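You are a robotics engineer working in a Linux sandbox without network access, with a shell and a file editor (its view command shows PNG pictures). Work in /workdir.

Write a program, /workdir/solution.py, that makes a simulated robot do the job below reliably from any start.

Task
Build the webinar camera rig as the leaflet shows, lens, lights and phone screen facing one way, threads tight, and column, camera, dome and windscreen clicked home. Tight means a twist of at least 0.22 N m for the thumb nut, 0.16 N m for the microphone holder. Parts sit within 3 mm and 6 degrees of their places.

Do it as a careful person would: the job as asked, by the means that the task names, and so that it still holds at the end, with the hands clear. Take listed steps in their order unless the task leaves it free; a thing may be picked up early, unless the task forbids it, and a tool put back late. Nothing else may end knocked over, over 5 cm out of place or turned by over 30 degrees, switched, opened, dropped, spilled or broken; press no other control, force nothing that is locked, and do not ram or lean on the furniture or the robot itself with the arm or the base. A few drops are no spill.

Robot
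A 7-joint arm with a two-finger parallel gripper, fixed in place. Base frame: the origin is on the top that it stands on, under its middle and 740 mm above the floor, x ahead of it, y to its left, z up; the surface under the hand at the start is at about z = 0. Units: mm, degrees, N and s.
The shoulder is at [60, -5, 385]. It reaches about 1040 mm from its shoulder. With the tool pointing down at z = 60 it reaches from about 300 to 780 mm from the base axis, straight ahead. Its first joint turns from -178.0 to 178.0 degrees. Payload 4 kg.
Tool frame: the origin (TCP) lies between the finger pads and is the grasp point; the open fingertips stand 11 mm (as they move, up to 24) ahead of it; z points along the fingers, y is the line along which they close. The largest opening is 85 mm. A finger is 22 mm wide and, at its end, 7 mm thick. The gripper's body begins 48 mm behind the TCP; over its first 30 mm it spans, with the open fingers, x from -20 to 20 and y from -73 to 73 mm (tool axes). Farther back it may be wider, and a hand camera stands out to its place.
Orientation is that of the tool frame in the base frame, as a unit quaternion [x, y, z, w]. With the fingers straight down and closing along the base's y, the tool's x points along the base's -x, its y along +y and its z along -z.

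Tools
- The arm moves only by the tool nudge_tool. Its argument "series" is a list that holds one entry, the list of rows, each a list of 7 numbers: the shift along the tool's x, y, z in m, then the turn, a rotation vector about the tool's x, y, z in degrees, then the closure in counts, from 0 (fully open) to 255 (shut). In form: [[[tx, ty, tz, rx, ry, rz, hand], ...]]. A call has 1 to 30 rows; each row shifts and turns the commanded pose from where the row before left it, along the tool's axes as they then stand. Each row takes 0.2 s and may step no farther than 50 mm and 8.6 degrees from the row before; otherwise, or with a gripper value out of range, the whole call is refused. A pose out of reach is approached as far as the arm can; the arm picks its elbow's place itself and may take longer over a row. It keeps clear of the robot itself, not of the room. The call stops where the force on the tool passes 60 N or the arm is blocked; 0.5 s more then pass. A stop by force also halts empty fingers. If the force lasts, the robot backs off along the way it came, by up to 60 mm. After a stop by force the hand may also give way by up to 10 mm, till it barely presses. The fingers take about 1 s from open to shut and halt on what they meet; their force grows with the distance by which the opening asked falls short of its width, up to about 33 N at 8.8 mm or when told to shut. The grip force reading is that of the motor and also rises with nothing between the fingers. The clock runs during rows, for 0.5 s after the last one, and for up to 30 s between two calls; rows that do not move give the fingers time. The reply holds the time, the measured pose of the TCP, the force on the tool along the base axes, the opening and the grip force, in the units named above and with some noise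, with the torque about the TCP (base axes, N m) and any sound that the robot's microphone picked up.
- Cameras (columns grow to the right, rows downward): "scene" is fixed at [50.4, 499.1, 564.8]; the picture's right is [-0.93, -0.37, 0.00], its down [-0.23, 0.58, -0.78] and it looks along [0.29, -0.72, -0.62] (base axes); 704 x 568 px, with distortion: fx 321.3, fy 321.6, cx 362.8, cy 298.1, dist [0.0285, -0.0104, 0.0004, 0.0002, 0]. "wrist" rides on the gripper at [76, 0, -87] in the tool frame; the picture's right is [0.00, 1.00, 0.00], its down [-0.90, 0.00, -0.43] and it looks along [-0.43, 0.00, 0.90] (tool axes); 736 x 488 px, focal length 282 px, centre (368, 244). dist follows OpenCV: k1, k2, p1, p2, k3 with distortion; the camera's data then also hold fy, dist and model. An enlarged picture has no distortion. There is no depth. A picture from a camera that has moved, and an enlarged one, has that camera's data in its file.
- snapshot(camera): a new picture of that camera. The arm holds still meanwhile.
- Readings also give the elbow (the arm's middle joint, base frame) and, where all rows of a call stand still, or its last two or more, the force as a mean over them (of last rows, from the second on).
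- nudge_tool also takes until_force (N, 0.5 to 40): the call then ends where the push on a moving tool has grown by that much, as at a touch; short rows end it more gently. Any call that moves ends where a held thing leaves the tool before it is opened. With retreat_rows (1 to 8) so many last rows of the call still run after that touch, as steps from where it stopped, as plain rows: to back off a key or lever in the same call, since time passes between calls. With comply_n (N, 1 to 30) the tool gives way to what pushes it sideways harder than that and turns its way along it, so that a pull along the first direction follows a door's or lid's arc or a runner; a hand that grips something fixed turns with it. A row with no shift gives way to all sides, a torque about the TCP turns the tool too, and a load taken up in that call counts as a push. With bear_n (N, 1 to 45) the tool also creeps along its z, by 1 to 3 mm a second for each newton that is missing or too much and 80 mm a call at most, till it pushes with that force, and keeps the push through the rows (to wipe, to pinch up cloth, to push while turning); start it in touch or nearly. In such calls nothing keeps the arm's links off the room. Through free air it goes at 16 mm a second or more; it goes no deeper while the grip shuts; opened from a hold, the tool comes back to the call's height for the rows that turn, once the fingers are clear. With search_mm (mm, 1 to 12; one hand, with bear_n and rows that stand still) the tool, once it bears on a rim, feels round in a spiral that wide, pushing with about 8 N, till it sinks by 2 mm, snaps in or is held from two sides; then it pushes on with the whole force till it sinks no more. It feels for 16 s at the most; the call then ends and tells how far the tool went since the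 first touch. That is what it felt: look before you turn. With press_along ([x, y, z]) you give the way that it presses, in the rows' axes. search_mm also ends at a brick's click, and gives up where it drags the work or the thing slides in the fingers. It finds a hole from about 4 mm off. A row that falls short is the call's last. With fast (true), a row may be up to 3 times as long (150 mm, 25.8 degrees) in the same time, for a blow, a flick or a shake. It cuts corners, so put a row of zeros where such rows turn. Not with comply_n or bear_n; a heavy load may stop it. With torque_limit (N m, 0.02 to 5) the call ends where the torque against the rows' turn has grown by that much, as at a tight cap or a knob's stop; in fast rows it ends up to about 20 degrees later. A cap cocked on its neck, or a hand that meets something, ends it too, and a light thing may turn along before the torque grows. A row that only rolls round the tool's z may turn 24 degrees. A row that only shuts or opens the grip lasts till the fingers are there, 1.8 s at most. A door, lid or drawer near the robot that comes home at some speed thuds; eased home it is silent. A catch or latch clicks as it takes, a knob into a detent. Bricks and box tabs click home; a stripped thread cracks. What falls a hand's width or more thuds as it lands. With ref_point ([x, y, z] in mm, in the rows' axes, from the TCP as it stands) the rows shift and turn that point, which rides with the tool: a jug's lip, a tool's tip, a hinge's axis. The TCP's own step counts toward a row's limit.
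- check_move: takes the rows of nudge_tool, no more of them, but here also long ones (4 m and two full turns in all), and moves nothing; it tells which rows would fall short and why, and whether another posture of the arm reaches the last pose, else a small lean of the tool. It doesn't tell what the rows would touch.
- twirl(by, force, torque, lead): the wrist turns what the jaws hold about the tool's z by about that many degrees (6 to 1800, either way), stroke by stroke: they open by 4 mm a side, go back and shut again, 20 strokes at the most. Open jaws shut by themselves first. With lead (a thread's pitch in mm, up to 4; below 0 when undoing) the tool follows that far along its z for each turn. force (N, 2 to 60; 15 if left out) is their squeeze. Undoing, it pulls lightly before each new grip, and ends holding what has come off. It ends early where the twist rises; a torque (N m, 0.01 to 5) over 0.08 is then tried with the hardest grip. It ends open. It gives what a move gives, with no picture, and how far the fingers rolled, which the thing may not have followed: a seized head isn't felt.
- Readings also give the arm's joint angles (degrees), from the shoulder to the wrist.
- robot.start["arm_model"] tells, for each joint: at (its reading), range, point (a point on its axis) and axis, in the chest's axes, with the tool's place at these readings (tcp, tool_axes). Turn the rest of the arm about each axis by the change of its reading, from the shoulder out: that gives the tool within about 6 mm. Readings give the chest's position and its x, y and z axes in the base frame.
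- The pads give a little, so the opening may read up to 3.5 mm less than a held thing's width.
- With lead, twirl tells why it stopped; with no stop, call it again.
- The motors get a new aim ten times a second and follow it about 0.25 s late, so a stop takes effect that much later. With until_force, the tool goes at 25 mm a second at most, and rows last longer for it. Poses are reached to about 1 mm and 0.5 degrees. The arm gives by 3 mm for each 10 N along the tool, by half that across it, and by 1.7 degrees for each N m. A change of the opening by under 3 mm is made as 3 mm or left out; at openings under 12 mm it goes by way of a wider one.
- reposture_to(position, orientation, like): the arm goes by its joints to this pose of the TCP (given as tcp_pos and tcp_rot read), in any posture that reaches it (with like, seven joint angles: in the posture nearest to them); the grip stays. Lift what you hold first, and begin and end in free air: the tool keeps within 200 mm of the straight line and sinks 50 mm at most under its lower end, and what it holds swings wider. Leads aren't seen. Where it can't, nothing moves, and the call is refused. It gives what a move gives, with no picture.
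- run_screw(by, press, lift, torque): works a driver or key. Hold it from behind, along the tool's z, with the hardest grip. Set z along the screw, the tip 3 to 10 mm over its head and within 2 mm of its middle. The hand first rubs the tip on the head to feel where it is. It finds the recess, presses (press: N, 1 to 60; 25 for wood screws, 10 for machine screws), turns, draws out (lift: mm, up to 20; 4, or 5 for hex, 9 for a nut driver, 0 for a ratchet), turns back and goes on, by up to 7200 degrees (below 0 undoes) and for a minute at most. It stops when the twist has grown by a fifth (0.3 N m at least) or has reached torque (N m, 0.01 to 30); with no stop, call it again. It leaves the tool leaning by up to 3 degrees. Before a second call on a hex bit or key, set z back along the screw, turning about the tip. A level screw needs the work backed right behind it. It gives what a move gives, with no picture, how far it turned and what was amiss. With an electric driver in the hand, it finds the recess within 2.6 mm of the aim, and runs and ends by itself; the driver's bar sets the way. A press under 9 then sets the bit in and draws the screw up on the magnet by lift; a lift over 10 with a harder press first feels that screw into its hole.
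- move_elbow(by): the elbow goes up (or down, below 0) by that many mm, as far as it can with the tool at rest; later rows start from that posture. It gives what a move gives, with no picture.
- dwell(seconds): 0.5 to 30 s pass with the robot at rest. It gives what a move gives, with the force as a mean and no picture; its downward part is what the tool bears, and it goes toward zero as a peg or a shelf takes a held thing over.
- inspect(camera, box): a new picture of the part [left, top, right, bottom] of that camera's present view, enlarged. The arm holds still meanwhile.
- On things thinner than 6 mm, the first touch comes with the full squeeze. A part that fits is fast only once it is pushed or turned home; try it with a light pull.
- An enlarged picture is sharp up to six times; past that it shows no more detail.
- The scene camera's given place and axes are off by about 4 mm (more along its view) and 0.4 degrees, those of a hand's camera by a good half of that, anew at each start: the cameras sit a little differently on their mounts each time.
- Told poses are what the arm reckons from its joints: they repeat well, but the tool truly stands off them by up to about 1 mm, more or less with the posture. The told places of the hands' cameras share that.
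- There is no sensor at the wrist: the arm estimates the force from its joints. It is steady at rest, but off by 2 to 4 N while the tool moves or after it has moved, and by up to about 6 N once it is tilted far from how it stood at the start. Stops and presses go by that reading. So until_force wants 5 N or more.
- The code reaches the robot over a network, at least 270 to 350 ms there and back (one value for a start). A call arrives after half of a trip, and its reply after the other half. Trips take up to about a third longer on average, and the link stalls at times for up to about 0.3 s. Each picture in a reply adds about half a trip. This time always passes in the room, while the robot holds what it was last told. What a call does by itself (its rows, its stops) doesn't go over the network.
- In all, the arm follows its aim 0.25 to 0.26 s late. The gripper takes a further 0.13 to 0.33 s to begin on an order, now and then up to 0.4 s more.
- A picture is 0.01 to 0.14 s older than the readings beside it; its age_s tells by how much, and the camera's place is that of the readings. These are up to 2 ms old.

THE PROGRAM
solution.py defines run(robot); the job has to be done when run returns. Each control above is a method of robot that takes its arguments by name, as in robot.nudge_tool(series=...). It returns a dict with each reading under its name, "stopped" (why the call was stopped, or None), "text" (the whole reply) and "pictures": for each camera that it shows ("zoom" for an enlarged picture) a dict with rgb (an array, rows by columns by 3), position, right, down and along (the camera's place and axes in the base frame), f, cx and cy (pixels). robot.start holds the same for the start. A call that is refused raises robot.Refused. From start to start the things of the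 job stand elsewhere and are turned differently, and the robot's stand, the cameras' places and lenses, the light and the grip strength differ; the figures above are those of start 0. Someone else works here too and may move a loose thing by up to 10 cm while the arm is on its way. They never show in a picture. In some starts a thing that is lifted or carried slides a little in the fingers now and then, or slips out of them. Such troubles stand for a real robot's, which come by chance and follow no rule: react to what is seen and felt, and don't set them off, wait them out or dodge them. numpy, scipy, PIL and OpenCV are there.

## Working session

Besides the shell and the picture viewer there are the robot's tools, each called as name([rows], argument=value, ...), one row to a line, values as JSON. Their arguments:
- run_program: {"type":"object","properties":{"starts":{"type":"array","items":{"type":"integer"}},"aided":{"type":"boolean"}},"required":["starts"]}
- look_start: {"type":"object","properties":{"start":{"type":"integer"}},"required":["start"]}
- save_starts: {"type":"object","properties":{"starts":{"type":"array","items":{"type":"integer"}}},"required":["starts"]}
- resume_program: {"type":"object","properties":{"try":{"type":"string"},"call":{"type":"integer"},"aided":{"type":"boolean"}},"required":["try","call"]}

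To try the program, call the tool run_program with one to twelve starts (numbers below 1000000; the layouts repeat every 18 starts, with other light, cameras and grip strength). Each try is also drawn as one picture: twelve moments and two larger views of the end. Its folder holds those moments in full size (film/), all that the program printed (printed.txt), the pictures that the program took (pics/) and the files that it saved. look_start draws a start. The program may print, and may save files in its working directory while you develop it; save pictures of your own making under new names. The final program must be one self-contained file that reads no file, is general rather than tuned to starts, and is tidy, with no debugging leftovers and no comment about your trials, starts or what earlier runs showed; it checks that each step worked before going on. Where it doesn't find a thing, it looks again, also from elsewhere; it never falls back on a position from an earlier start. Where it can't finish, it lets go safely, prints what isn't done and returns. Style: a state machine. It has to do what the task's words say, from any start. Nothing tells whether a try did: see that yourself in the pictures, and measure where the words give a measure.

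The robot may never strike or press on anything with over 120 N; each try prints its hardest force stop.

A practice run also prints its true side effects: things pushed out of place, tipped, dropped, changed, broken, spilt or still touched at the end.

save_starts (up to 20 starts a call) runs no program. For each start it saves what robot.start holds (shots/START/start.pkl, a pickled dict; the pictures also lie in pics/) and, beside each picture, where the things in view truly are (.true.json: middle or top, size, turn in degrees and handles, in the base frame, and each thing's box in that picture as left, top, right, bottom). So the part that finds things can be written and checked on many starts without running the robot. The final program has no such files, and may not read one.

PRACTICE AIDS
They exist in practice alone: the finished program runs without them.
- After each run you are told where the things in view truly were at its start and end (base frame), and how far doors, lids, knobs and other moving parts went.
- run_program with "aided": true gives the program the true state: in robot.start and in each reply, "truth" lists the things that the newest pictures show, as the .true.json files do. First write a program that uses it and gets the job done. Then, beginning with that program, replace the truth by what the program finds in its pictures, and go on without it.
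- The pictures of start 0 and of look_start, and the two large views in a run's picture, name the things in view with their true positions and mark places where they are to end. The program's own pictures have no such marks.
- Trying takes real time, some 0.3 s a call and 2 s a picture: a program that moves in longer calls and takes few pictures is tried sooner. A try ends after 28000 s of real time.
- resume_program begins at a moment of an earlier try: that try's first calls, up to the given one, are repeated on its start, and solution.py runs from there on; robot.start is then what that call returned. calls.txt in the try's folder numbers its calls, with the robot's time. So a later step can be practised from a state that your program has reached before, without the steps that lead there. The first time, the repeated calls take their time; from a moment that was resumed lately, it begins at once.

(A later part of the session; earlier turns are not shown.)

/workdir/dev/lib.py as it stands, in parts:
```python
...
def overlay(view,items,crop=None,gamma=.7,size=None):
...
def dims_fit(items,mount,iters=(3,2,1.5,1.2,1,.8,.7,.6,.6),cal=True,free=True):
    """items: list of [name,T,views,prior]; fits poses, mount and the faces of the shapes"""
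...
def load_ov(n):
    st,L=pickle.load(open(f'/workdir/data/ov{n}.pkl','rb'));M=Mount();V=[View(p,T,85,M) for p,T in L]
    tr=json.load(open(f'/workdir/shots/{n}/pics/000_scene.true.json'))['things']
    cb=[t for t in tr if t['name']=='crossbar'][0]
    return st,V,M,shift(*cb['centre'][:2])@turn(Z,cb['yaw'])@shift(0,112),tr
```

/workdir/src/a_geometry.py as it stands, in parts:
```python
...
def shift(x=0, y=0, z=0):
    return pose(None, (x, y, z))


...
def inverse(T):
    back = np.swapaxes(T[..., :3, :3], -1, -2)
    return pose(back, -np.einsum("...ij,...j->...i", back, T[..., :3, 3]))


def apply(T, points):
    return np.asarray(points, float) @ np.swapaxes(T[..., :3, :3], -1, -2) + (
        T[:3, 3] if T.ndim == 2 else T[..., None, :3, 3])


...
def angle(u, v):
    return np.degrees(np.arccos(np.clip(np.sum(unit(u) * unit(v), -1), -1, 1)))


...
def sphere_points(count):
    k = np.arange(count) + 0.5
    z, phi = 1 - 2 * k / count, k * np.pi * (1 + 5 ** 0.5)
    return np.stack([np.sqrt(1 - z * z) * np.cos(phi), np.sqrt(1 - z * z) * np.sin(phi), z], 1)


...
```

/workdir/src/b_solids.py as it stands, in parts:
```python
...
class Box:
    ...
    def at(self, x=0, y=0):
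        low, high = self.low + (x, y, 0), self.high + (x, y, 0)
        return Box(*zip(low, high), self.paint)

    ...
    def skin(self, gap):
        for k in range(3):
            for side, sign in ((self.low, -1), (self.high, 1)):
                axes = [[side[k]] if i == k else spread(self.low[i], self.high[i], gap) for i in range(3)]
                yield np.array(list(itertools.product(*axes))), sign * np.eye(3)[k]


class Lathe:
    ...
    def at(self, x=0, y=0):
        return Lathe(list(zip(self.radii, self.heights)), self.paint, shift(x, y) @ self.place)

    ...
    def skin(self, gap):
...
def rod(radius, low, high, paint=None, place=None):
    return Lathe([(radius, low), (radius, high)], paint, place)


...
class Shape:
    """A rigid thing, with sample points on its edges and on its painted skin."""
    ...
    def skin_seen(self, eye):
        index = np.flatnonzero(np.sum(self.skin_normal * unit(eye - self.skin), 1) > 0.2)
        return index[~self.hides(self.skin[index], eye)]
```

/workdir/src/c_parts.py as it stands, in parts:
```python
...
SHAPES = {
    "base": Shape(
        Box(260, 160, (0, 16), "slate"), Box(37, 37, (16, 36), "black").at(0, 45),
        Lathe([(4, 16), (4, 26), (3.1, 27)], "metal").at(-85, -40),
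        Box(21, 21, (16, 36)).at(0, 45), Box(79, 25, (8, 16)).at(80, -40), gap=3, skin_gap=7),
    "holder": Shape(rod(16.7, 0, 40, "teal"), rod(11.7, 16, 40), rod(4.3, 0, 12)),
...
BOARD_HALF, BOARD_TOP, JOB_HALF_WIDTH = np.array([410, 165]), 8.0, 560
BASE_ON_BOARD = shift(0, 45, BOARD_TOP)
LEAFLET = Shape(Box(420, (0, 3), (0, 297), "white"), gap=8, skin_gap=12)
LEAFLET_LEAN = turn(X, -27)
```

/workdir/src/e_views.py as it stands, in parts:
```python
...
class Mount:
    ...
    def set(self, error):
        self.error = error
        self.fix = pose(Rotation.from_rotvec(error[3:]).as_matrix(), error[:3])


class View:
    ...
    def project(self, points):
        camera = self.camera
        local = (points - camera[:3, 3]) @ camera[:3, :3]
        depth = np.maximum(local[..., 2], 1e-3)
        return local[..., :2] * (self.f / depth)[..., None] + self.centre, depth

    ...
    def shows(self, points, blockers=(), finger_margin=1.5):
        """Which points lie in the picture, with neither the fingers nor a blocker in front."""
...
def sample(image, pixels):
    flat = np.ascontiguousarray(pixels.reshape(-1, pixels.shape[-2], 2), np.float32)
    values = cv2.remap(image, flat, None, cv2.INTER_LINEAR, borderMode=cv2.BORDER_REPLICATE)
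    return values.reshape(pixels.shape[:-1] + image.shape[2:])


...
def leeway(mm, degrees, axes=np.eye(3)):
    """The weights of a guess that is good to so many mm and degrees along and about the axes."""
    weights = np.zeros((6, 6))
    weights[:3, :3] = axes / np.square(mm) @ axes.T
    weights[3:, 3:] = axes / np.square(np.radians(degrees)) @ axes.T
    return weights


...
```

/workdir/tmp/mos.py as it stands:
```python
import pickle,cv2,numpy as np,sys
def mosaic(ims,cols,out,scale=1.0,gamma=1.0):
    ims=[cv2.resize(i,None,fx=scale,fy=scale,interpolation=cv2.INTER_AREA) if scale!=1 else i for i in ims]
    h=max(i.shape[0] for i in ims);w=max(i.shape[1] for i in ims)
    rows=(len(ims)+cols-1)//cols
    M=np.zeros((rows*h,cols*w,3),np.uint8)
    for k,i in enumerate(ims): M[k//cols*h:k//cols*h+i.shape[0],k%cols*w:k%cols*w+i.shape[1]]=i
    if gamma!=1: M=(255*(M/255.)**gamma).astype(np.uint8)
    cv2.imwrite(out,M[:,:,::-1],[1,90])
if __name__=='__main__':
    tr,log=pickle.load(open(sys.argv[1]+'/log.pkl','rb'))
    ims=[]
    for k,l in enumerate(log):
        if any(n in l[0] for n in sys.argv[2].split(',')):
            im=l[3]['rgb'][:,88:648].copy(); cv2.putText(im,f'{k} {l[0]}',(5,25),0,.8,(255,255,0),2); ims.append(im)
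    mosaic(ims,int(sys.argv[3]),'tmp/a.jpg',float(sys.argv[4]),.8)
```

View /workdir/tmp/a.jpg

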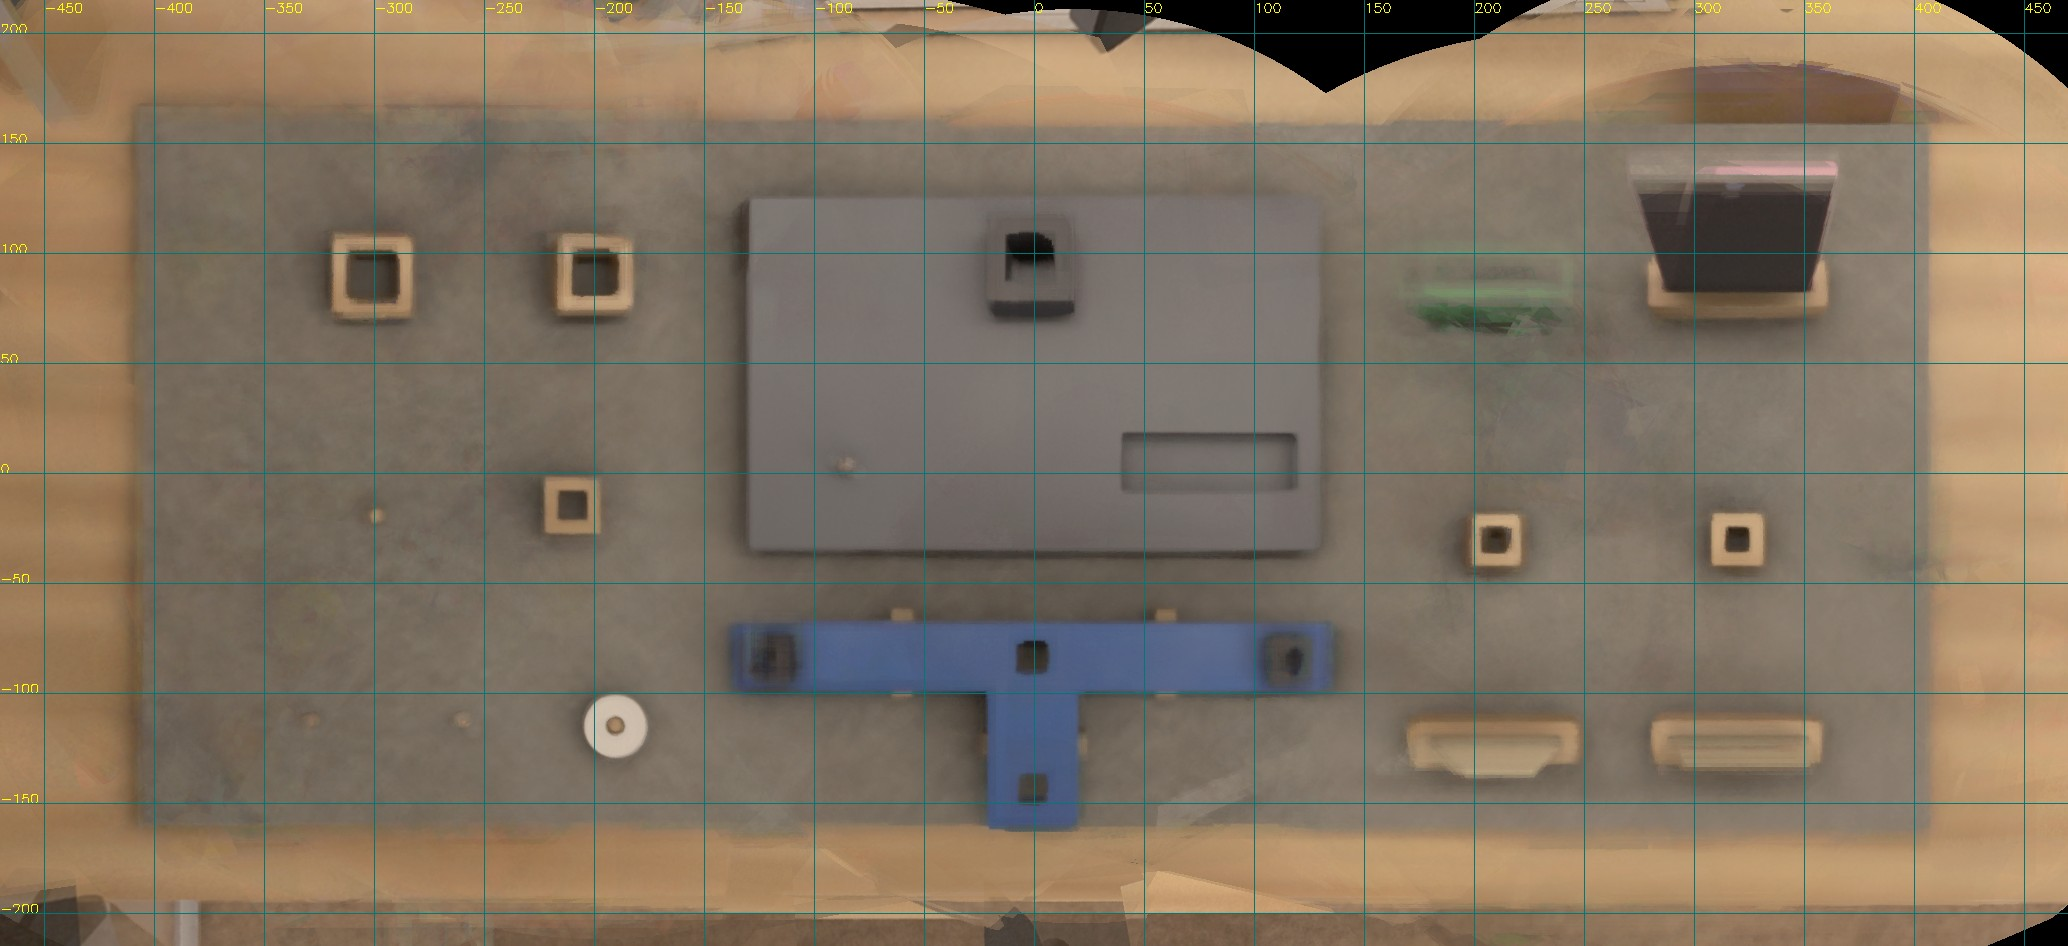

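```bash
cd /workdir && cat > tmp/v3.py <<'EOF'
exec(open('/workdir/dev/lib.py').read())
def pocket(x,y,w,d,h): return Shape(Box(w+12,d+12,(0,h),'wood').at(x,y),Box(w,d,(0,h)).at(x,y))
F={'mic':pocket(-300,90,24,24,20),'col':pocket(-200,90,22,22,20),'cam':pocket(-210,-15,14,14,10),'l1':pocket(210,-30,12,12,14),'l2':pocket(320,-30,12,12,14),
'd1':pocket(210,-120,64,6,14),'ph':pocket(320,85,68,11,20),'p1':Shape(rod(3,0,8,'wood').at(-300,-20)),'p2':Shape(rod(3,0,8,'wood').at(-330,-115)),'p3':Shape(rod(3,0,8,'wood').at(-260,-115)),
'mat':Shape(Box(820,330,(-8,0),'mat'),gap=8)}
SHAPES.update(F)
cal=pickle.load(open('data/cal.pkl','rb'))
tight=leeway([.1,.1,.05],.02)
for n in (12,13,2):
    st,V,M,B,tr=load_ov(n);M.set(cal[n])
    items=[[k,B@shift(0,0,8),V,tight] for k in F]+[['base',B@BASE_ON_BOARD,V,tight]]
    sh=dims_fit(items,M,iters=(5,4,4,4,3,3,2,1.5,1,1))
ims=[]
for k in F:
    if k=='mat':continue
    T=B@shift(0,0,8)
    vs=[v for v in V if v.shows(apply(T,F[k].middle[None]))[0]];vs.sort(key=lambda v:-v.f/np.linalg.norm(v.eye-apply(T,F[k].middle))*np.sin(np.radians(angle(v.eye-apply(T,F[k].middle),Z))))
    for v in vs[:2]: ims.append(overlay(v,[(sh[k],T)],1.5,size=250))
mosaic(ims,7,'tmp/a.jpg')
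EOF
timeout 550 python3 tmp/v3.py 2>&1 | grep -v -i warn
```

```text
base: B[-130.0 129.7 -79.8 80.0 1.8 15.0] B[-19.1 19.0 26.3 64.2 15.5 34.6] L[3.2 (16) 3.0 26.2 3.0 26.3] B[-10.4 10.2 35.2 55.2 (16) 35.0] B[39.9 119.7 -53.1 -26.9 (8) 14.9] 
cam: B[-224.0 -198.3 -26.8 -0.3 1.8 8.8] B[-216.1 -201.0 -21.1 -5.4 (0) 9.6] 
col: B[-217.2 -183.7 73.0 106.6 -0.4 21.0] B[-211.0 -189.7 79.1 100.5 (0) 21.1] 
d1: B[172.0 247.3 -128.9 -110.7 -0.3 16.8] B[178.4 241.7 -121.5 -117.9 (0) 15.2] 
l1: B[197.9 221.6 -41.7 -18.1 -0.0 17.4] B[204.1 215.3 -35.5 -24.6 (0) 17.7] 
l2: B[307.8 331.3 -41.6 -17.8 0.1 17.3] B[314.0 325.2 -35.4 -24.2 (0) 17.3] 
mat: B[-410.0 409.4 -165.1 164.8 (-8) -1.3] 
mic: B[-318.1 -282.7 72.0 107.5 -0.3 19.1] B[-312.1 -288.8 78.0 101.4 (0) 19.3] 
p1: L[3.0 1.9 3.1 2.5] 
p2: L[2.5 2.4 2.6 3.1] 
p3: L[3.1 2.7 3.2 3.0] 
ph: B[280.0 359.3 73.8 96.4 0.2 21.1] B[285.7 353.5 79.7 90.8 (0) 21.8] 
mount [ 0.3   0.09 -2.83] [-0.18 -0.26  0.04]
base: B[-130.2 129.3 -79.8 80.1 2.1 15.6] B[-19.3 18.4 26.1 64.0 16.3 35.6] L[3.6 15.9 2.9 26.7 2.9 26.8] B[-10.9 9.8 34.6 55.2 (16) 35.5] B[39.9 119.3 -53.2 -27.0 (8) 15.2] 
cam: B[-223.3 -197.6 -27.6 -1.9 0.5 9.3] B[-217.0 -203.9 -21.3 -8.2 (0) 9.5] 
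col: B[-217.3 -183.7 73.2 106.9 0.5 21.6] B[-210.9 -189.9 79.5 100.5 (0) 21.7] 
d1: B[171.5 246.8 -128.9 -110.7 0.1 21.3] B[179.6 (242) -121.7 -118.2 (0) 12.8] 
l1: B[197.3 221.0 -41.6 -18.0 0.5 17.4] B[203.7 214.6 -35.3 -24.4 (0) 17.5] 
l2: B[307.2 330.9 -41.7 -17.9 0.5 17.6] B[313.7 324.5 -35.4 -24.5 (0) 17.8] 
mat: B[-410.1 408.9 -164.4 165.1 (-8) -0.8] 
mic: B[-318.3 -282.6 72.4 108.1 0.4 19.4] B[-311.9 -288.9 78.7 101.7 (0) 19.5] 
p1: L[2.7 1.9 3.1 2.7] 
p2: L[2.8 1.8 2.1 7.4] 
p3: L[3.3 2.0 2.9 8.3] 
ph: B[279.5 358.9 74.1 96.3 -0.1 21.9] B[285.4 353.2 79.9 90.8 (0) 21.8] 
mount [-0.07 -0.37 -0.32] [ 0.13 -0.06 -0.15]
base: B[-129.8 129.4 -78.8 80.9 2.0 15.6] B[-19.2 18.6 27.1 64.6 16.3 35.7] L[3.6 (16) 3.1 26.3 3.0 26.5] B[-10.6 10.1 35.5 56.1 (16) 35.8] B[39.8 119.6 -52.0 -26.2 (8) 15.5] 
cam: B[-222.9 -197.2 -26.7 -1.2 0.3 9.5] B[-216.8 -203.2 -20.7 -7.2 (0) 9.6] 
col: B[-216.9 -183.3 74.3 107.8 0.3 21.6] B[-210.9 -189.4 80.4 101.8 (0) 21.6] 
d1: B[172.0 247.3 -127.7 -109.7 0.7 22.0] B[180.2 243.5 -121.9 -116.4 (0) 13.5] 
l1: B[198.0 221.4 -40.4 -16.5 0.3 17.5] B[204.1 215.4 -35.9 -21.7 (0) 11.7] 
l2: B[307.6 331.1 -40.4 -17.0 0.5 18.1] B[313.6 325.0 -34.4 -23.0 (0) 18.1] 
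mat: B[-409.6 408.7 -163.6 165.8 -7.3 -0.2] 
mic: B[-317.8 -282.3 73.2 108.7 0.1 19.6] B[-311.9 -288.4 79.1 102.7 (0) 19.6] 
p1: L[3.2 2.1 2.2 9.9] 
p2: L[2.5 -1.5 2.4 7.4] 
p3: L[3.2 2.2 1.6 8.0] 
ph: B[279.6 358.8 75.0 97.3 0.3 22.0] B[285.4 353.2 80.7 91.7 (0) 22.1] 
mount [-0.81 -0.64  0.47] [-0.07 -0.    0.11]
```

View /workdir/tmp/a.jpg

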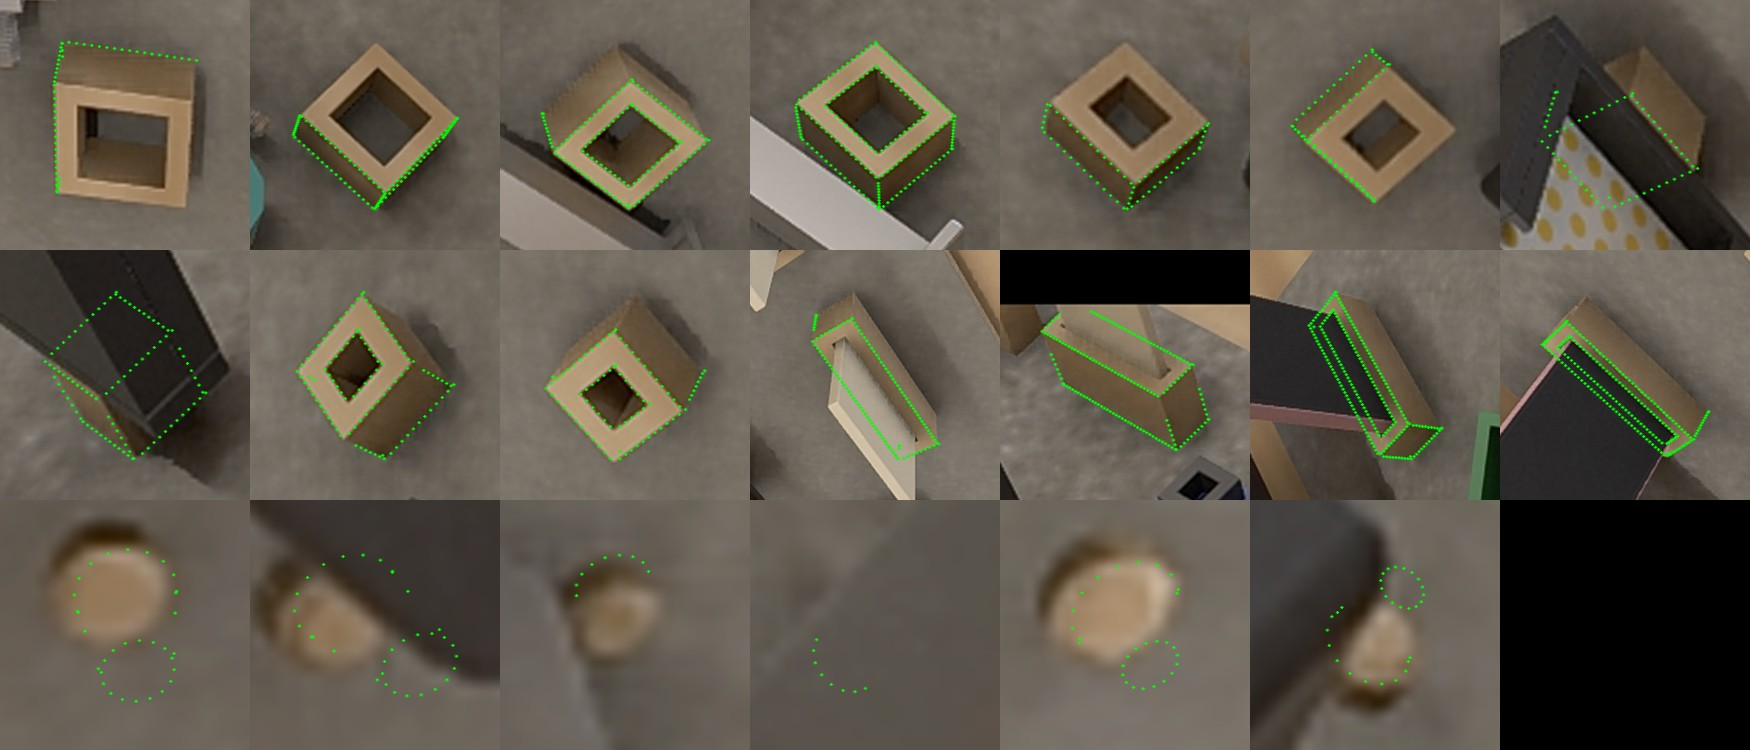

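```bash
cd /workdir && python3 - <<'EOF'
s=open('src/c_parts.py').read()
s=s.replace('''        Box(260, 160, (0, 16), "slate"), Box(37, 37, (16, 36), "black").at(0, 45),
        Lathe([(4, 16), (4, 26), (3.1, 27)], "metal").at(-85, -40),
        Box(21, 21, (16, 36)).at(0, 45), Box(79, 25, (8, 16)).at(80, -40), gap=3, skin_gap=7),''','''        Box(260, 160, (2, 16), "slate"), Box(38, 38, (16, 36), "black").at(0, 45),
        Lathe([(3.8, 16), (3.8, 26), (3.0, 27)], "metal").at(-85, -40),
        Box(20.8, 20.8, (16, 36)).at(0, 45), Box(80, 26, (8, 16)).at(80, -40), gap=3, skin_gap=7),''')
s=s.replace('''LEAFLET = ''','''MAT = Shape(Box(*2 * BOARD_HALF, (0, BOARD_TOP), "mat"), gap=8, skin_gap=20)
POCKETS = [((-300, 90), 23.4, 23.4, 20), ((-200, 90), 21.4, 21.4, 22), ((-210, -15), 13.4, 13.4, 10),
           ((210, -30), 11.4, 11.4, 18), ((320, -30), 11.4, 11.4, 18), ((210, -120), 63.4, 5.6, 22),
           ((320, -120), 63.4, 5.6, 22), ((320, 85), 67.6, 10.8, 22)]
RACK = Shape(
    *(Box(w + 12, d + 12, (8, 8 + h), "wood").at(*at) for at, w, d, h in POCKETS),
    *(Box(w, d, (8, 8 + h)).at(*at) for at, w, d, h in POCKETS),
    *(Box(10, 44, (8, 20), "wood").at(x, -82) for x in (-60, 60)), Box(48, 10, (8, 20), "wood").at(0, -122),
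    *(rod(3, 8, 11, "wood").at(*at) for at in ((-300, -20), (-330, -115), (-260, -115))),
    rod(3, 8, 21, "wood").at(-190, -115), gap=2.5)
LEAFLET = ''')
open('src/c_parts.py','w').write(s)
EOF
cat > tmp/v4.py <<'EOF'
exec(open('/workdir/dev/lib.py').read())
import collections
cal=pickle.load(open('data/cal.pkl','rb'))
D=collections.defaultdict(list)
names={'thumb nut':'orange','signal dome':'red','microphone holder':'teal','foam windscreen':'yellow','phone cradle':'green'}
for n in range(18):
    st,V,M,B,tr=load_ov(n);M.set(cal[n]);row=[]
    for v in V:
        def col(sh,T,paint=None):
            i=sh.skin_seen(apply(inverse(T),v.eye))
            if paint: i=i[sh.skin_paint[i]==paint]
            p=apply(T,sh.skin[i]);p=p[v.shows(p)]
            return sample(v.rgb,v.project(p)[0][None])[0].astype(float) if len(p) else np.zeros((0,3))
        m=np.median(col(MAT,B),0);row.append(m.round())
        def add(k,c): D[k].append(np.log((c+4)/(m+4)))
        add('mat',col(MAT,B));add('wood',col(RACK,B));add('slate',col(SHAPES['base'],B@BASE_ON_BOARD,'slate'));add('blue',col(SHAPES['crossbar'],B@shift(0,-82,20),'blue'))
        add('white',col(SHAPES['washer'],B@shift(-190,-115,16)));add('cream',col(SHAPES['diffuser'],B@shift(320,-120,8)));add('pink',col(SHAPES['phone'],B@shift(320,85,8),'pink'));add('screen',col(SHAPES['phone'],B@shift(320,85,8),'black'))
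        add('desk',col(Shape(Box((-520,-430),(-150,200),(-1,0),'x'),gap=30,skin_gap=20),B))
        for t in tr:
            k=names.get(t['name'],'black' if t['name']=='small camera' else None)
            if k:
                p=np.array(t['centre'])+sphere_points(30)*(5 if k=='red' else 10);p=p[v.shows(p)]
                if len(p): add(k,sample(v.rgb,v.project(p)[0][None])[0].astype(float))
    print(n,*row[:8:2],np.std(np.log(np.array(row)/np.array(row)[:,1:2]),0).round(3))
im=np.zeros((900,1800,3),np.uint8)+40
for j,(k,c) in enumerate(D.items()):
    c=np.vstack(c);L=c.mean(1);u=c[:,0]-c[:,1];w=c[:,2]-c[:,1]
    print(k.ljust(7),len(c),'L',np.percentile(L,[10,50,90]),'u',np.percentile(u,[10,50,90]),'w',np.percentile(w,[10,50,90]))
    for a in c[::max(1,len(c)//1500)]:
        rgb=np.clip(110*np.exp(a),0,255).tolist()
        cv2.circle(im,(int(450+200*(a[0]-a[1])),int(350-200*(a[2]-a[1]))),1,rgb,-1)
        cv2.circle(im,(int(1350+200*(a[0]-a[2])),int(350-200*a.mean())),1,rgb,-1)
mosaic([im],1,'tmp/a.jpg',.8)
EOF
timeout 550 python3 tmp/v4.py 2>&1 | grep -v -i warn
```

```text
0 [88. 77. 64.] [100.  90.  79.] [107.  98.  89.] [104.  92.  74.] [0.02 0.   0.04]
1 [90. 79. 75.] [94. 80. 70.] [89. 81. 75.] [94. 81. 69.] [0.02 0.   0.04]
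2 [64. 59. 55.] [69. 65. 59.] [65. 62. 58.] [69. 63. 55.] [0.02 0.   0.04]
3 [85. 77. 72.] [91. 81. 76.] [90. 84. 79.] [90. 80. 71.] [0.02 0.   0.04]
4 [85. 75. 62.] [81. 73. 63.] [74. 66. 61.] [87. 78. 68.] [0.01 0.   0.04]
5 [144. 130. 122.] [149. 135. 123.] [139. 128. 123.] [138. 129. 119.] [0.01 0.   0.03]
6 [90. 79. 65.] [92. 83. 71.] [93. 88. 83.] [90. 80. 70.] [0.02 0.   0.04]
7 [90. 83. 70.] [91. 81. 70.] [74. 70. 66.] [65. 57. 48.] [0.04 0.   0.04]
8 [83. 73. 60.] [86. 77. 65.] [78. 69. 63.] [94. 83. 70.] [0.01 0.   0.05]
9 [85. 76. 64.] [100.  90.  79.] [89. 85. 80.] [103.  94.  80.] [0.02 0.   0.04]
10 [82. 72. 66.] [93. 79. 68.] [90. 82. 75.] [85. 73. 60.] [0.02 0.   0.05]
11 [84. 72. 58.] [92. 79. 65.] [90. 82. 74.] [101.  88.  74.] [0.02 0.   0.03]
12 [93. 82. 70.] [88. 79. 68.] [75. 70. 65.] [111.  99.  85.] [0.02 0.   0.03]
13 [84. 73. 68.] [91. 77. 68.] [89. 80. 74.] [85. 74. 63.] [0.02 0.   0.04]
14 [82. 70. 58.] [84. 75. 67.] [83. 76. 71.] [80. 67. 56.] [0.04 0.   0.04]
15 [80. 58. 43.] [99. 76. 60.] [84. 65. 56.] [110.  81.  62.] [0.02 0.   0.05]
16 [74. 67. 62.] [73. 67. 65.] [84. 79. 74.] [92. 82. 70.] [0.02 0.   0.05]
17 [75. 67. 64.] [76. 71. 67.] [84. 78. 72.] [93. 83. 71.] [0.02 0.   0.04]
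mat     46972 L [-0.53 -0.    0.22] u [-0.06  0.    0.06] w [-0.11 -0.02  0.09]
wood    69356 L [-0.8  -0.13  0.42] u [-0.27  0.15  0.24] w [-0.38 -0.24  0.47]
slate   64010 L [-0.23 -0.02  0.14] u [-0.06 -0.03  0.01] w [0.01 0.05 0.11]
blue    31312 L [-0.62 -0.08  0.12] u [-0.46 -0.35 -0.17] w [0.38 0.53 0.6 ]
white   5853 L [0.04 0.72 0.83] u [-0.03 -0.01  0.03] w [-0.06  0.01  0.05]
cream   14210 L [-0.1   0.33  0.66] u [0.01 0.08 0.18] w [-0.3  -0.19 -0.08]
pink    14231 L [-1.29 -1.03  0.28] u [-0.02  0.06  0.3 ] w [-0.24  0.05  0.13]
screen  989 L [-1.24 -0.91  0.59] u [0.01 0.22 0.34] w [-0.08  0.09  0.15]
desk    4743 L [-0.02  0.16  0.28] u [0.18 0.22 0.25] w [-0.36 -0.32 -0.27]
orange  1945 L [-0.89 -0.14  0.24] u [0.38 0.6  0.72] w [-1.29 -0.93 -0.36]
black   1940 L [-1.01 -0.54  0.18] u [-0.05 -0.01  0.06] w [-0.02  0.06  0.12]
red     2336 L [-0.76 -0.39  0.23] u [0.67 1.33 1.53] w [-0.28 -0.1   0.05]
teal    2073 L [-1.5  -0.48 -0.06] u [-1.15 -0.92 -0.45] w [-0.01  0.07  0.13]
yellow  1874 L [-0.39 -0.06  0.13] u [0.15 0.18 0.24] w [-1.44 -1.21 -0.91]
green   2015 L [-1.83 -0.59  0.14] u [-0.92 -0.54 -0.41] w [-0.8  -0.45 -0.29]
```

View /workdir/tmp/a.jpg

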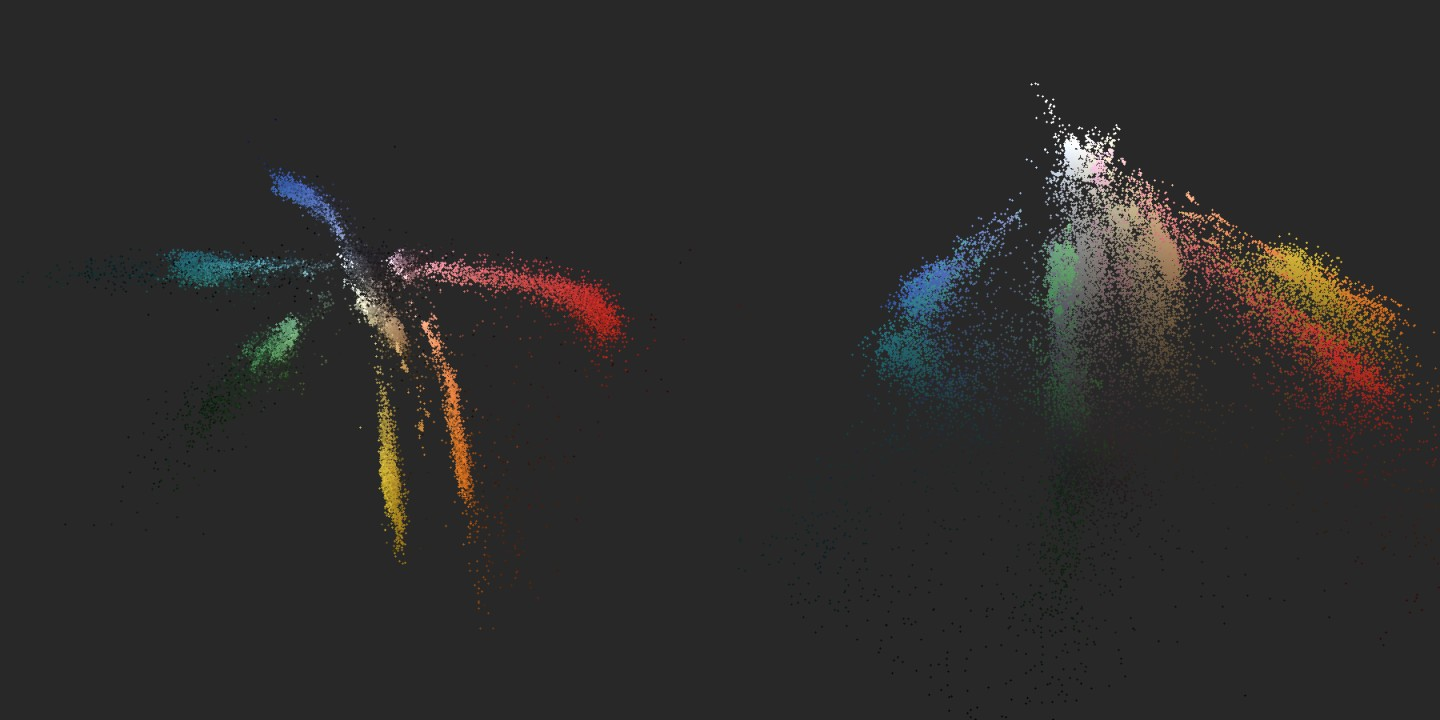

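```bash
cd /workdir
timeout 100 python3 - <<'EOF'
import pickle
tr,log=pickle.load(open('/workdir/runs/005_start6/log.pkl','rb'))
print([(k,l[0]) for k,l in enumerate(log)])
EOF
timeout 100 python3 tmp/mos.py runs/005_start6 light,camera,dome 4 0.8
```

```text
[(0, 'socket'), (1, 'socket'), (2, 'socket'), (3, 'stud'), (4, 'stud'), (5, 'stud'), (6, 'recess'), (7, 'recess'), (8, 'recess'), (9, 'cbmid'), (10, 'cbmid'), (11, 'cbmid'), (12, 'cbR'), (13, 'cbR'), (14, 'cbR'), (15, 'washer'), (16, 'washer'), (17, 'washer'), (18, 'diff'), (19, 'diff'), (20, 'diff'), (21, 'video light0'), (22, 'video light0'), (23, 'video light0'), (24, 'video light1'), (25, 'video light1'), (26, 'video light1'), (27, 'square column0'), (28, 'square column0'), (29, 'square column0'), (30, 'small camera0'), (31, 'small camera0'), (32, 'small camera0'), (33, 'signal dome0'), (34, 'signal dome0'), (35, 'signal dome0'), (36, 'microphone holder0'), (37, 'microphone holder0'), (38, 'thumb nut0'), (39, 'foam windscreen0'), (40, 'foam windscreen0'), (41, 'foam windscreen0'), (42, 'phone cradle0'), (43, 'phone cradle0'), (44, 'phone cradle0'), (45, 'pencil microphone0'), (46, 'pencil microphone0')]
```

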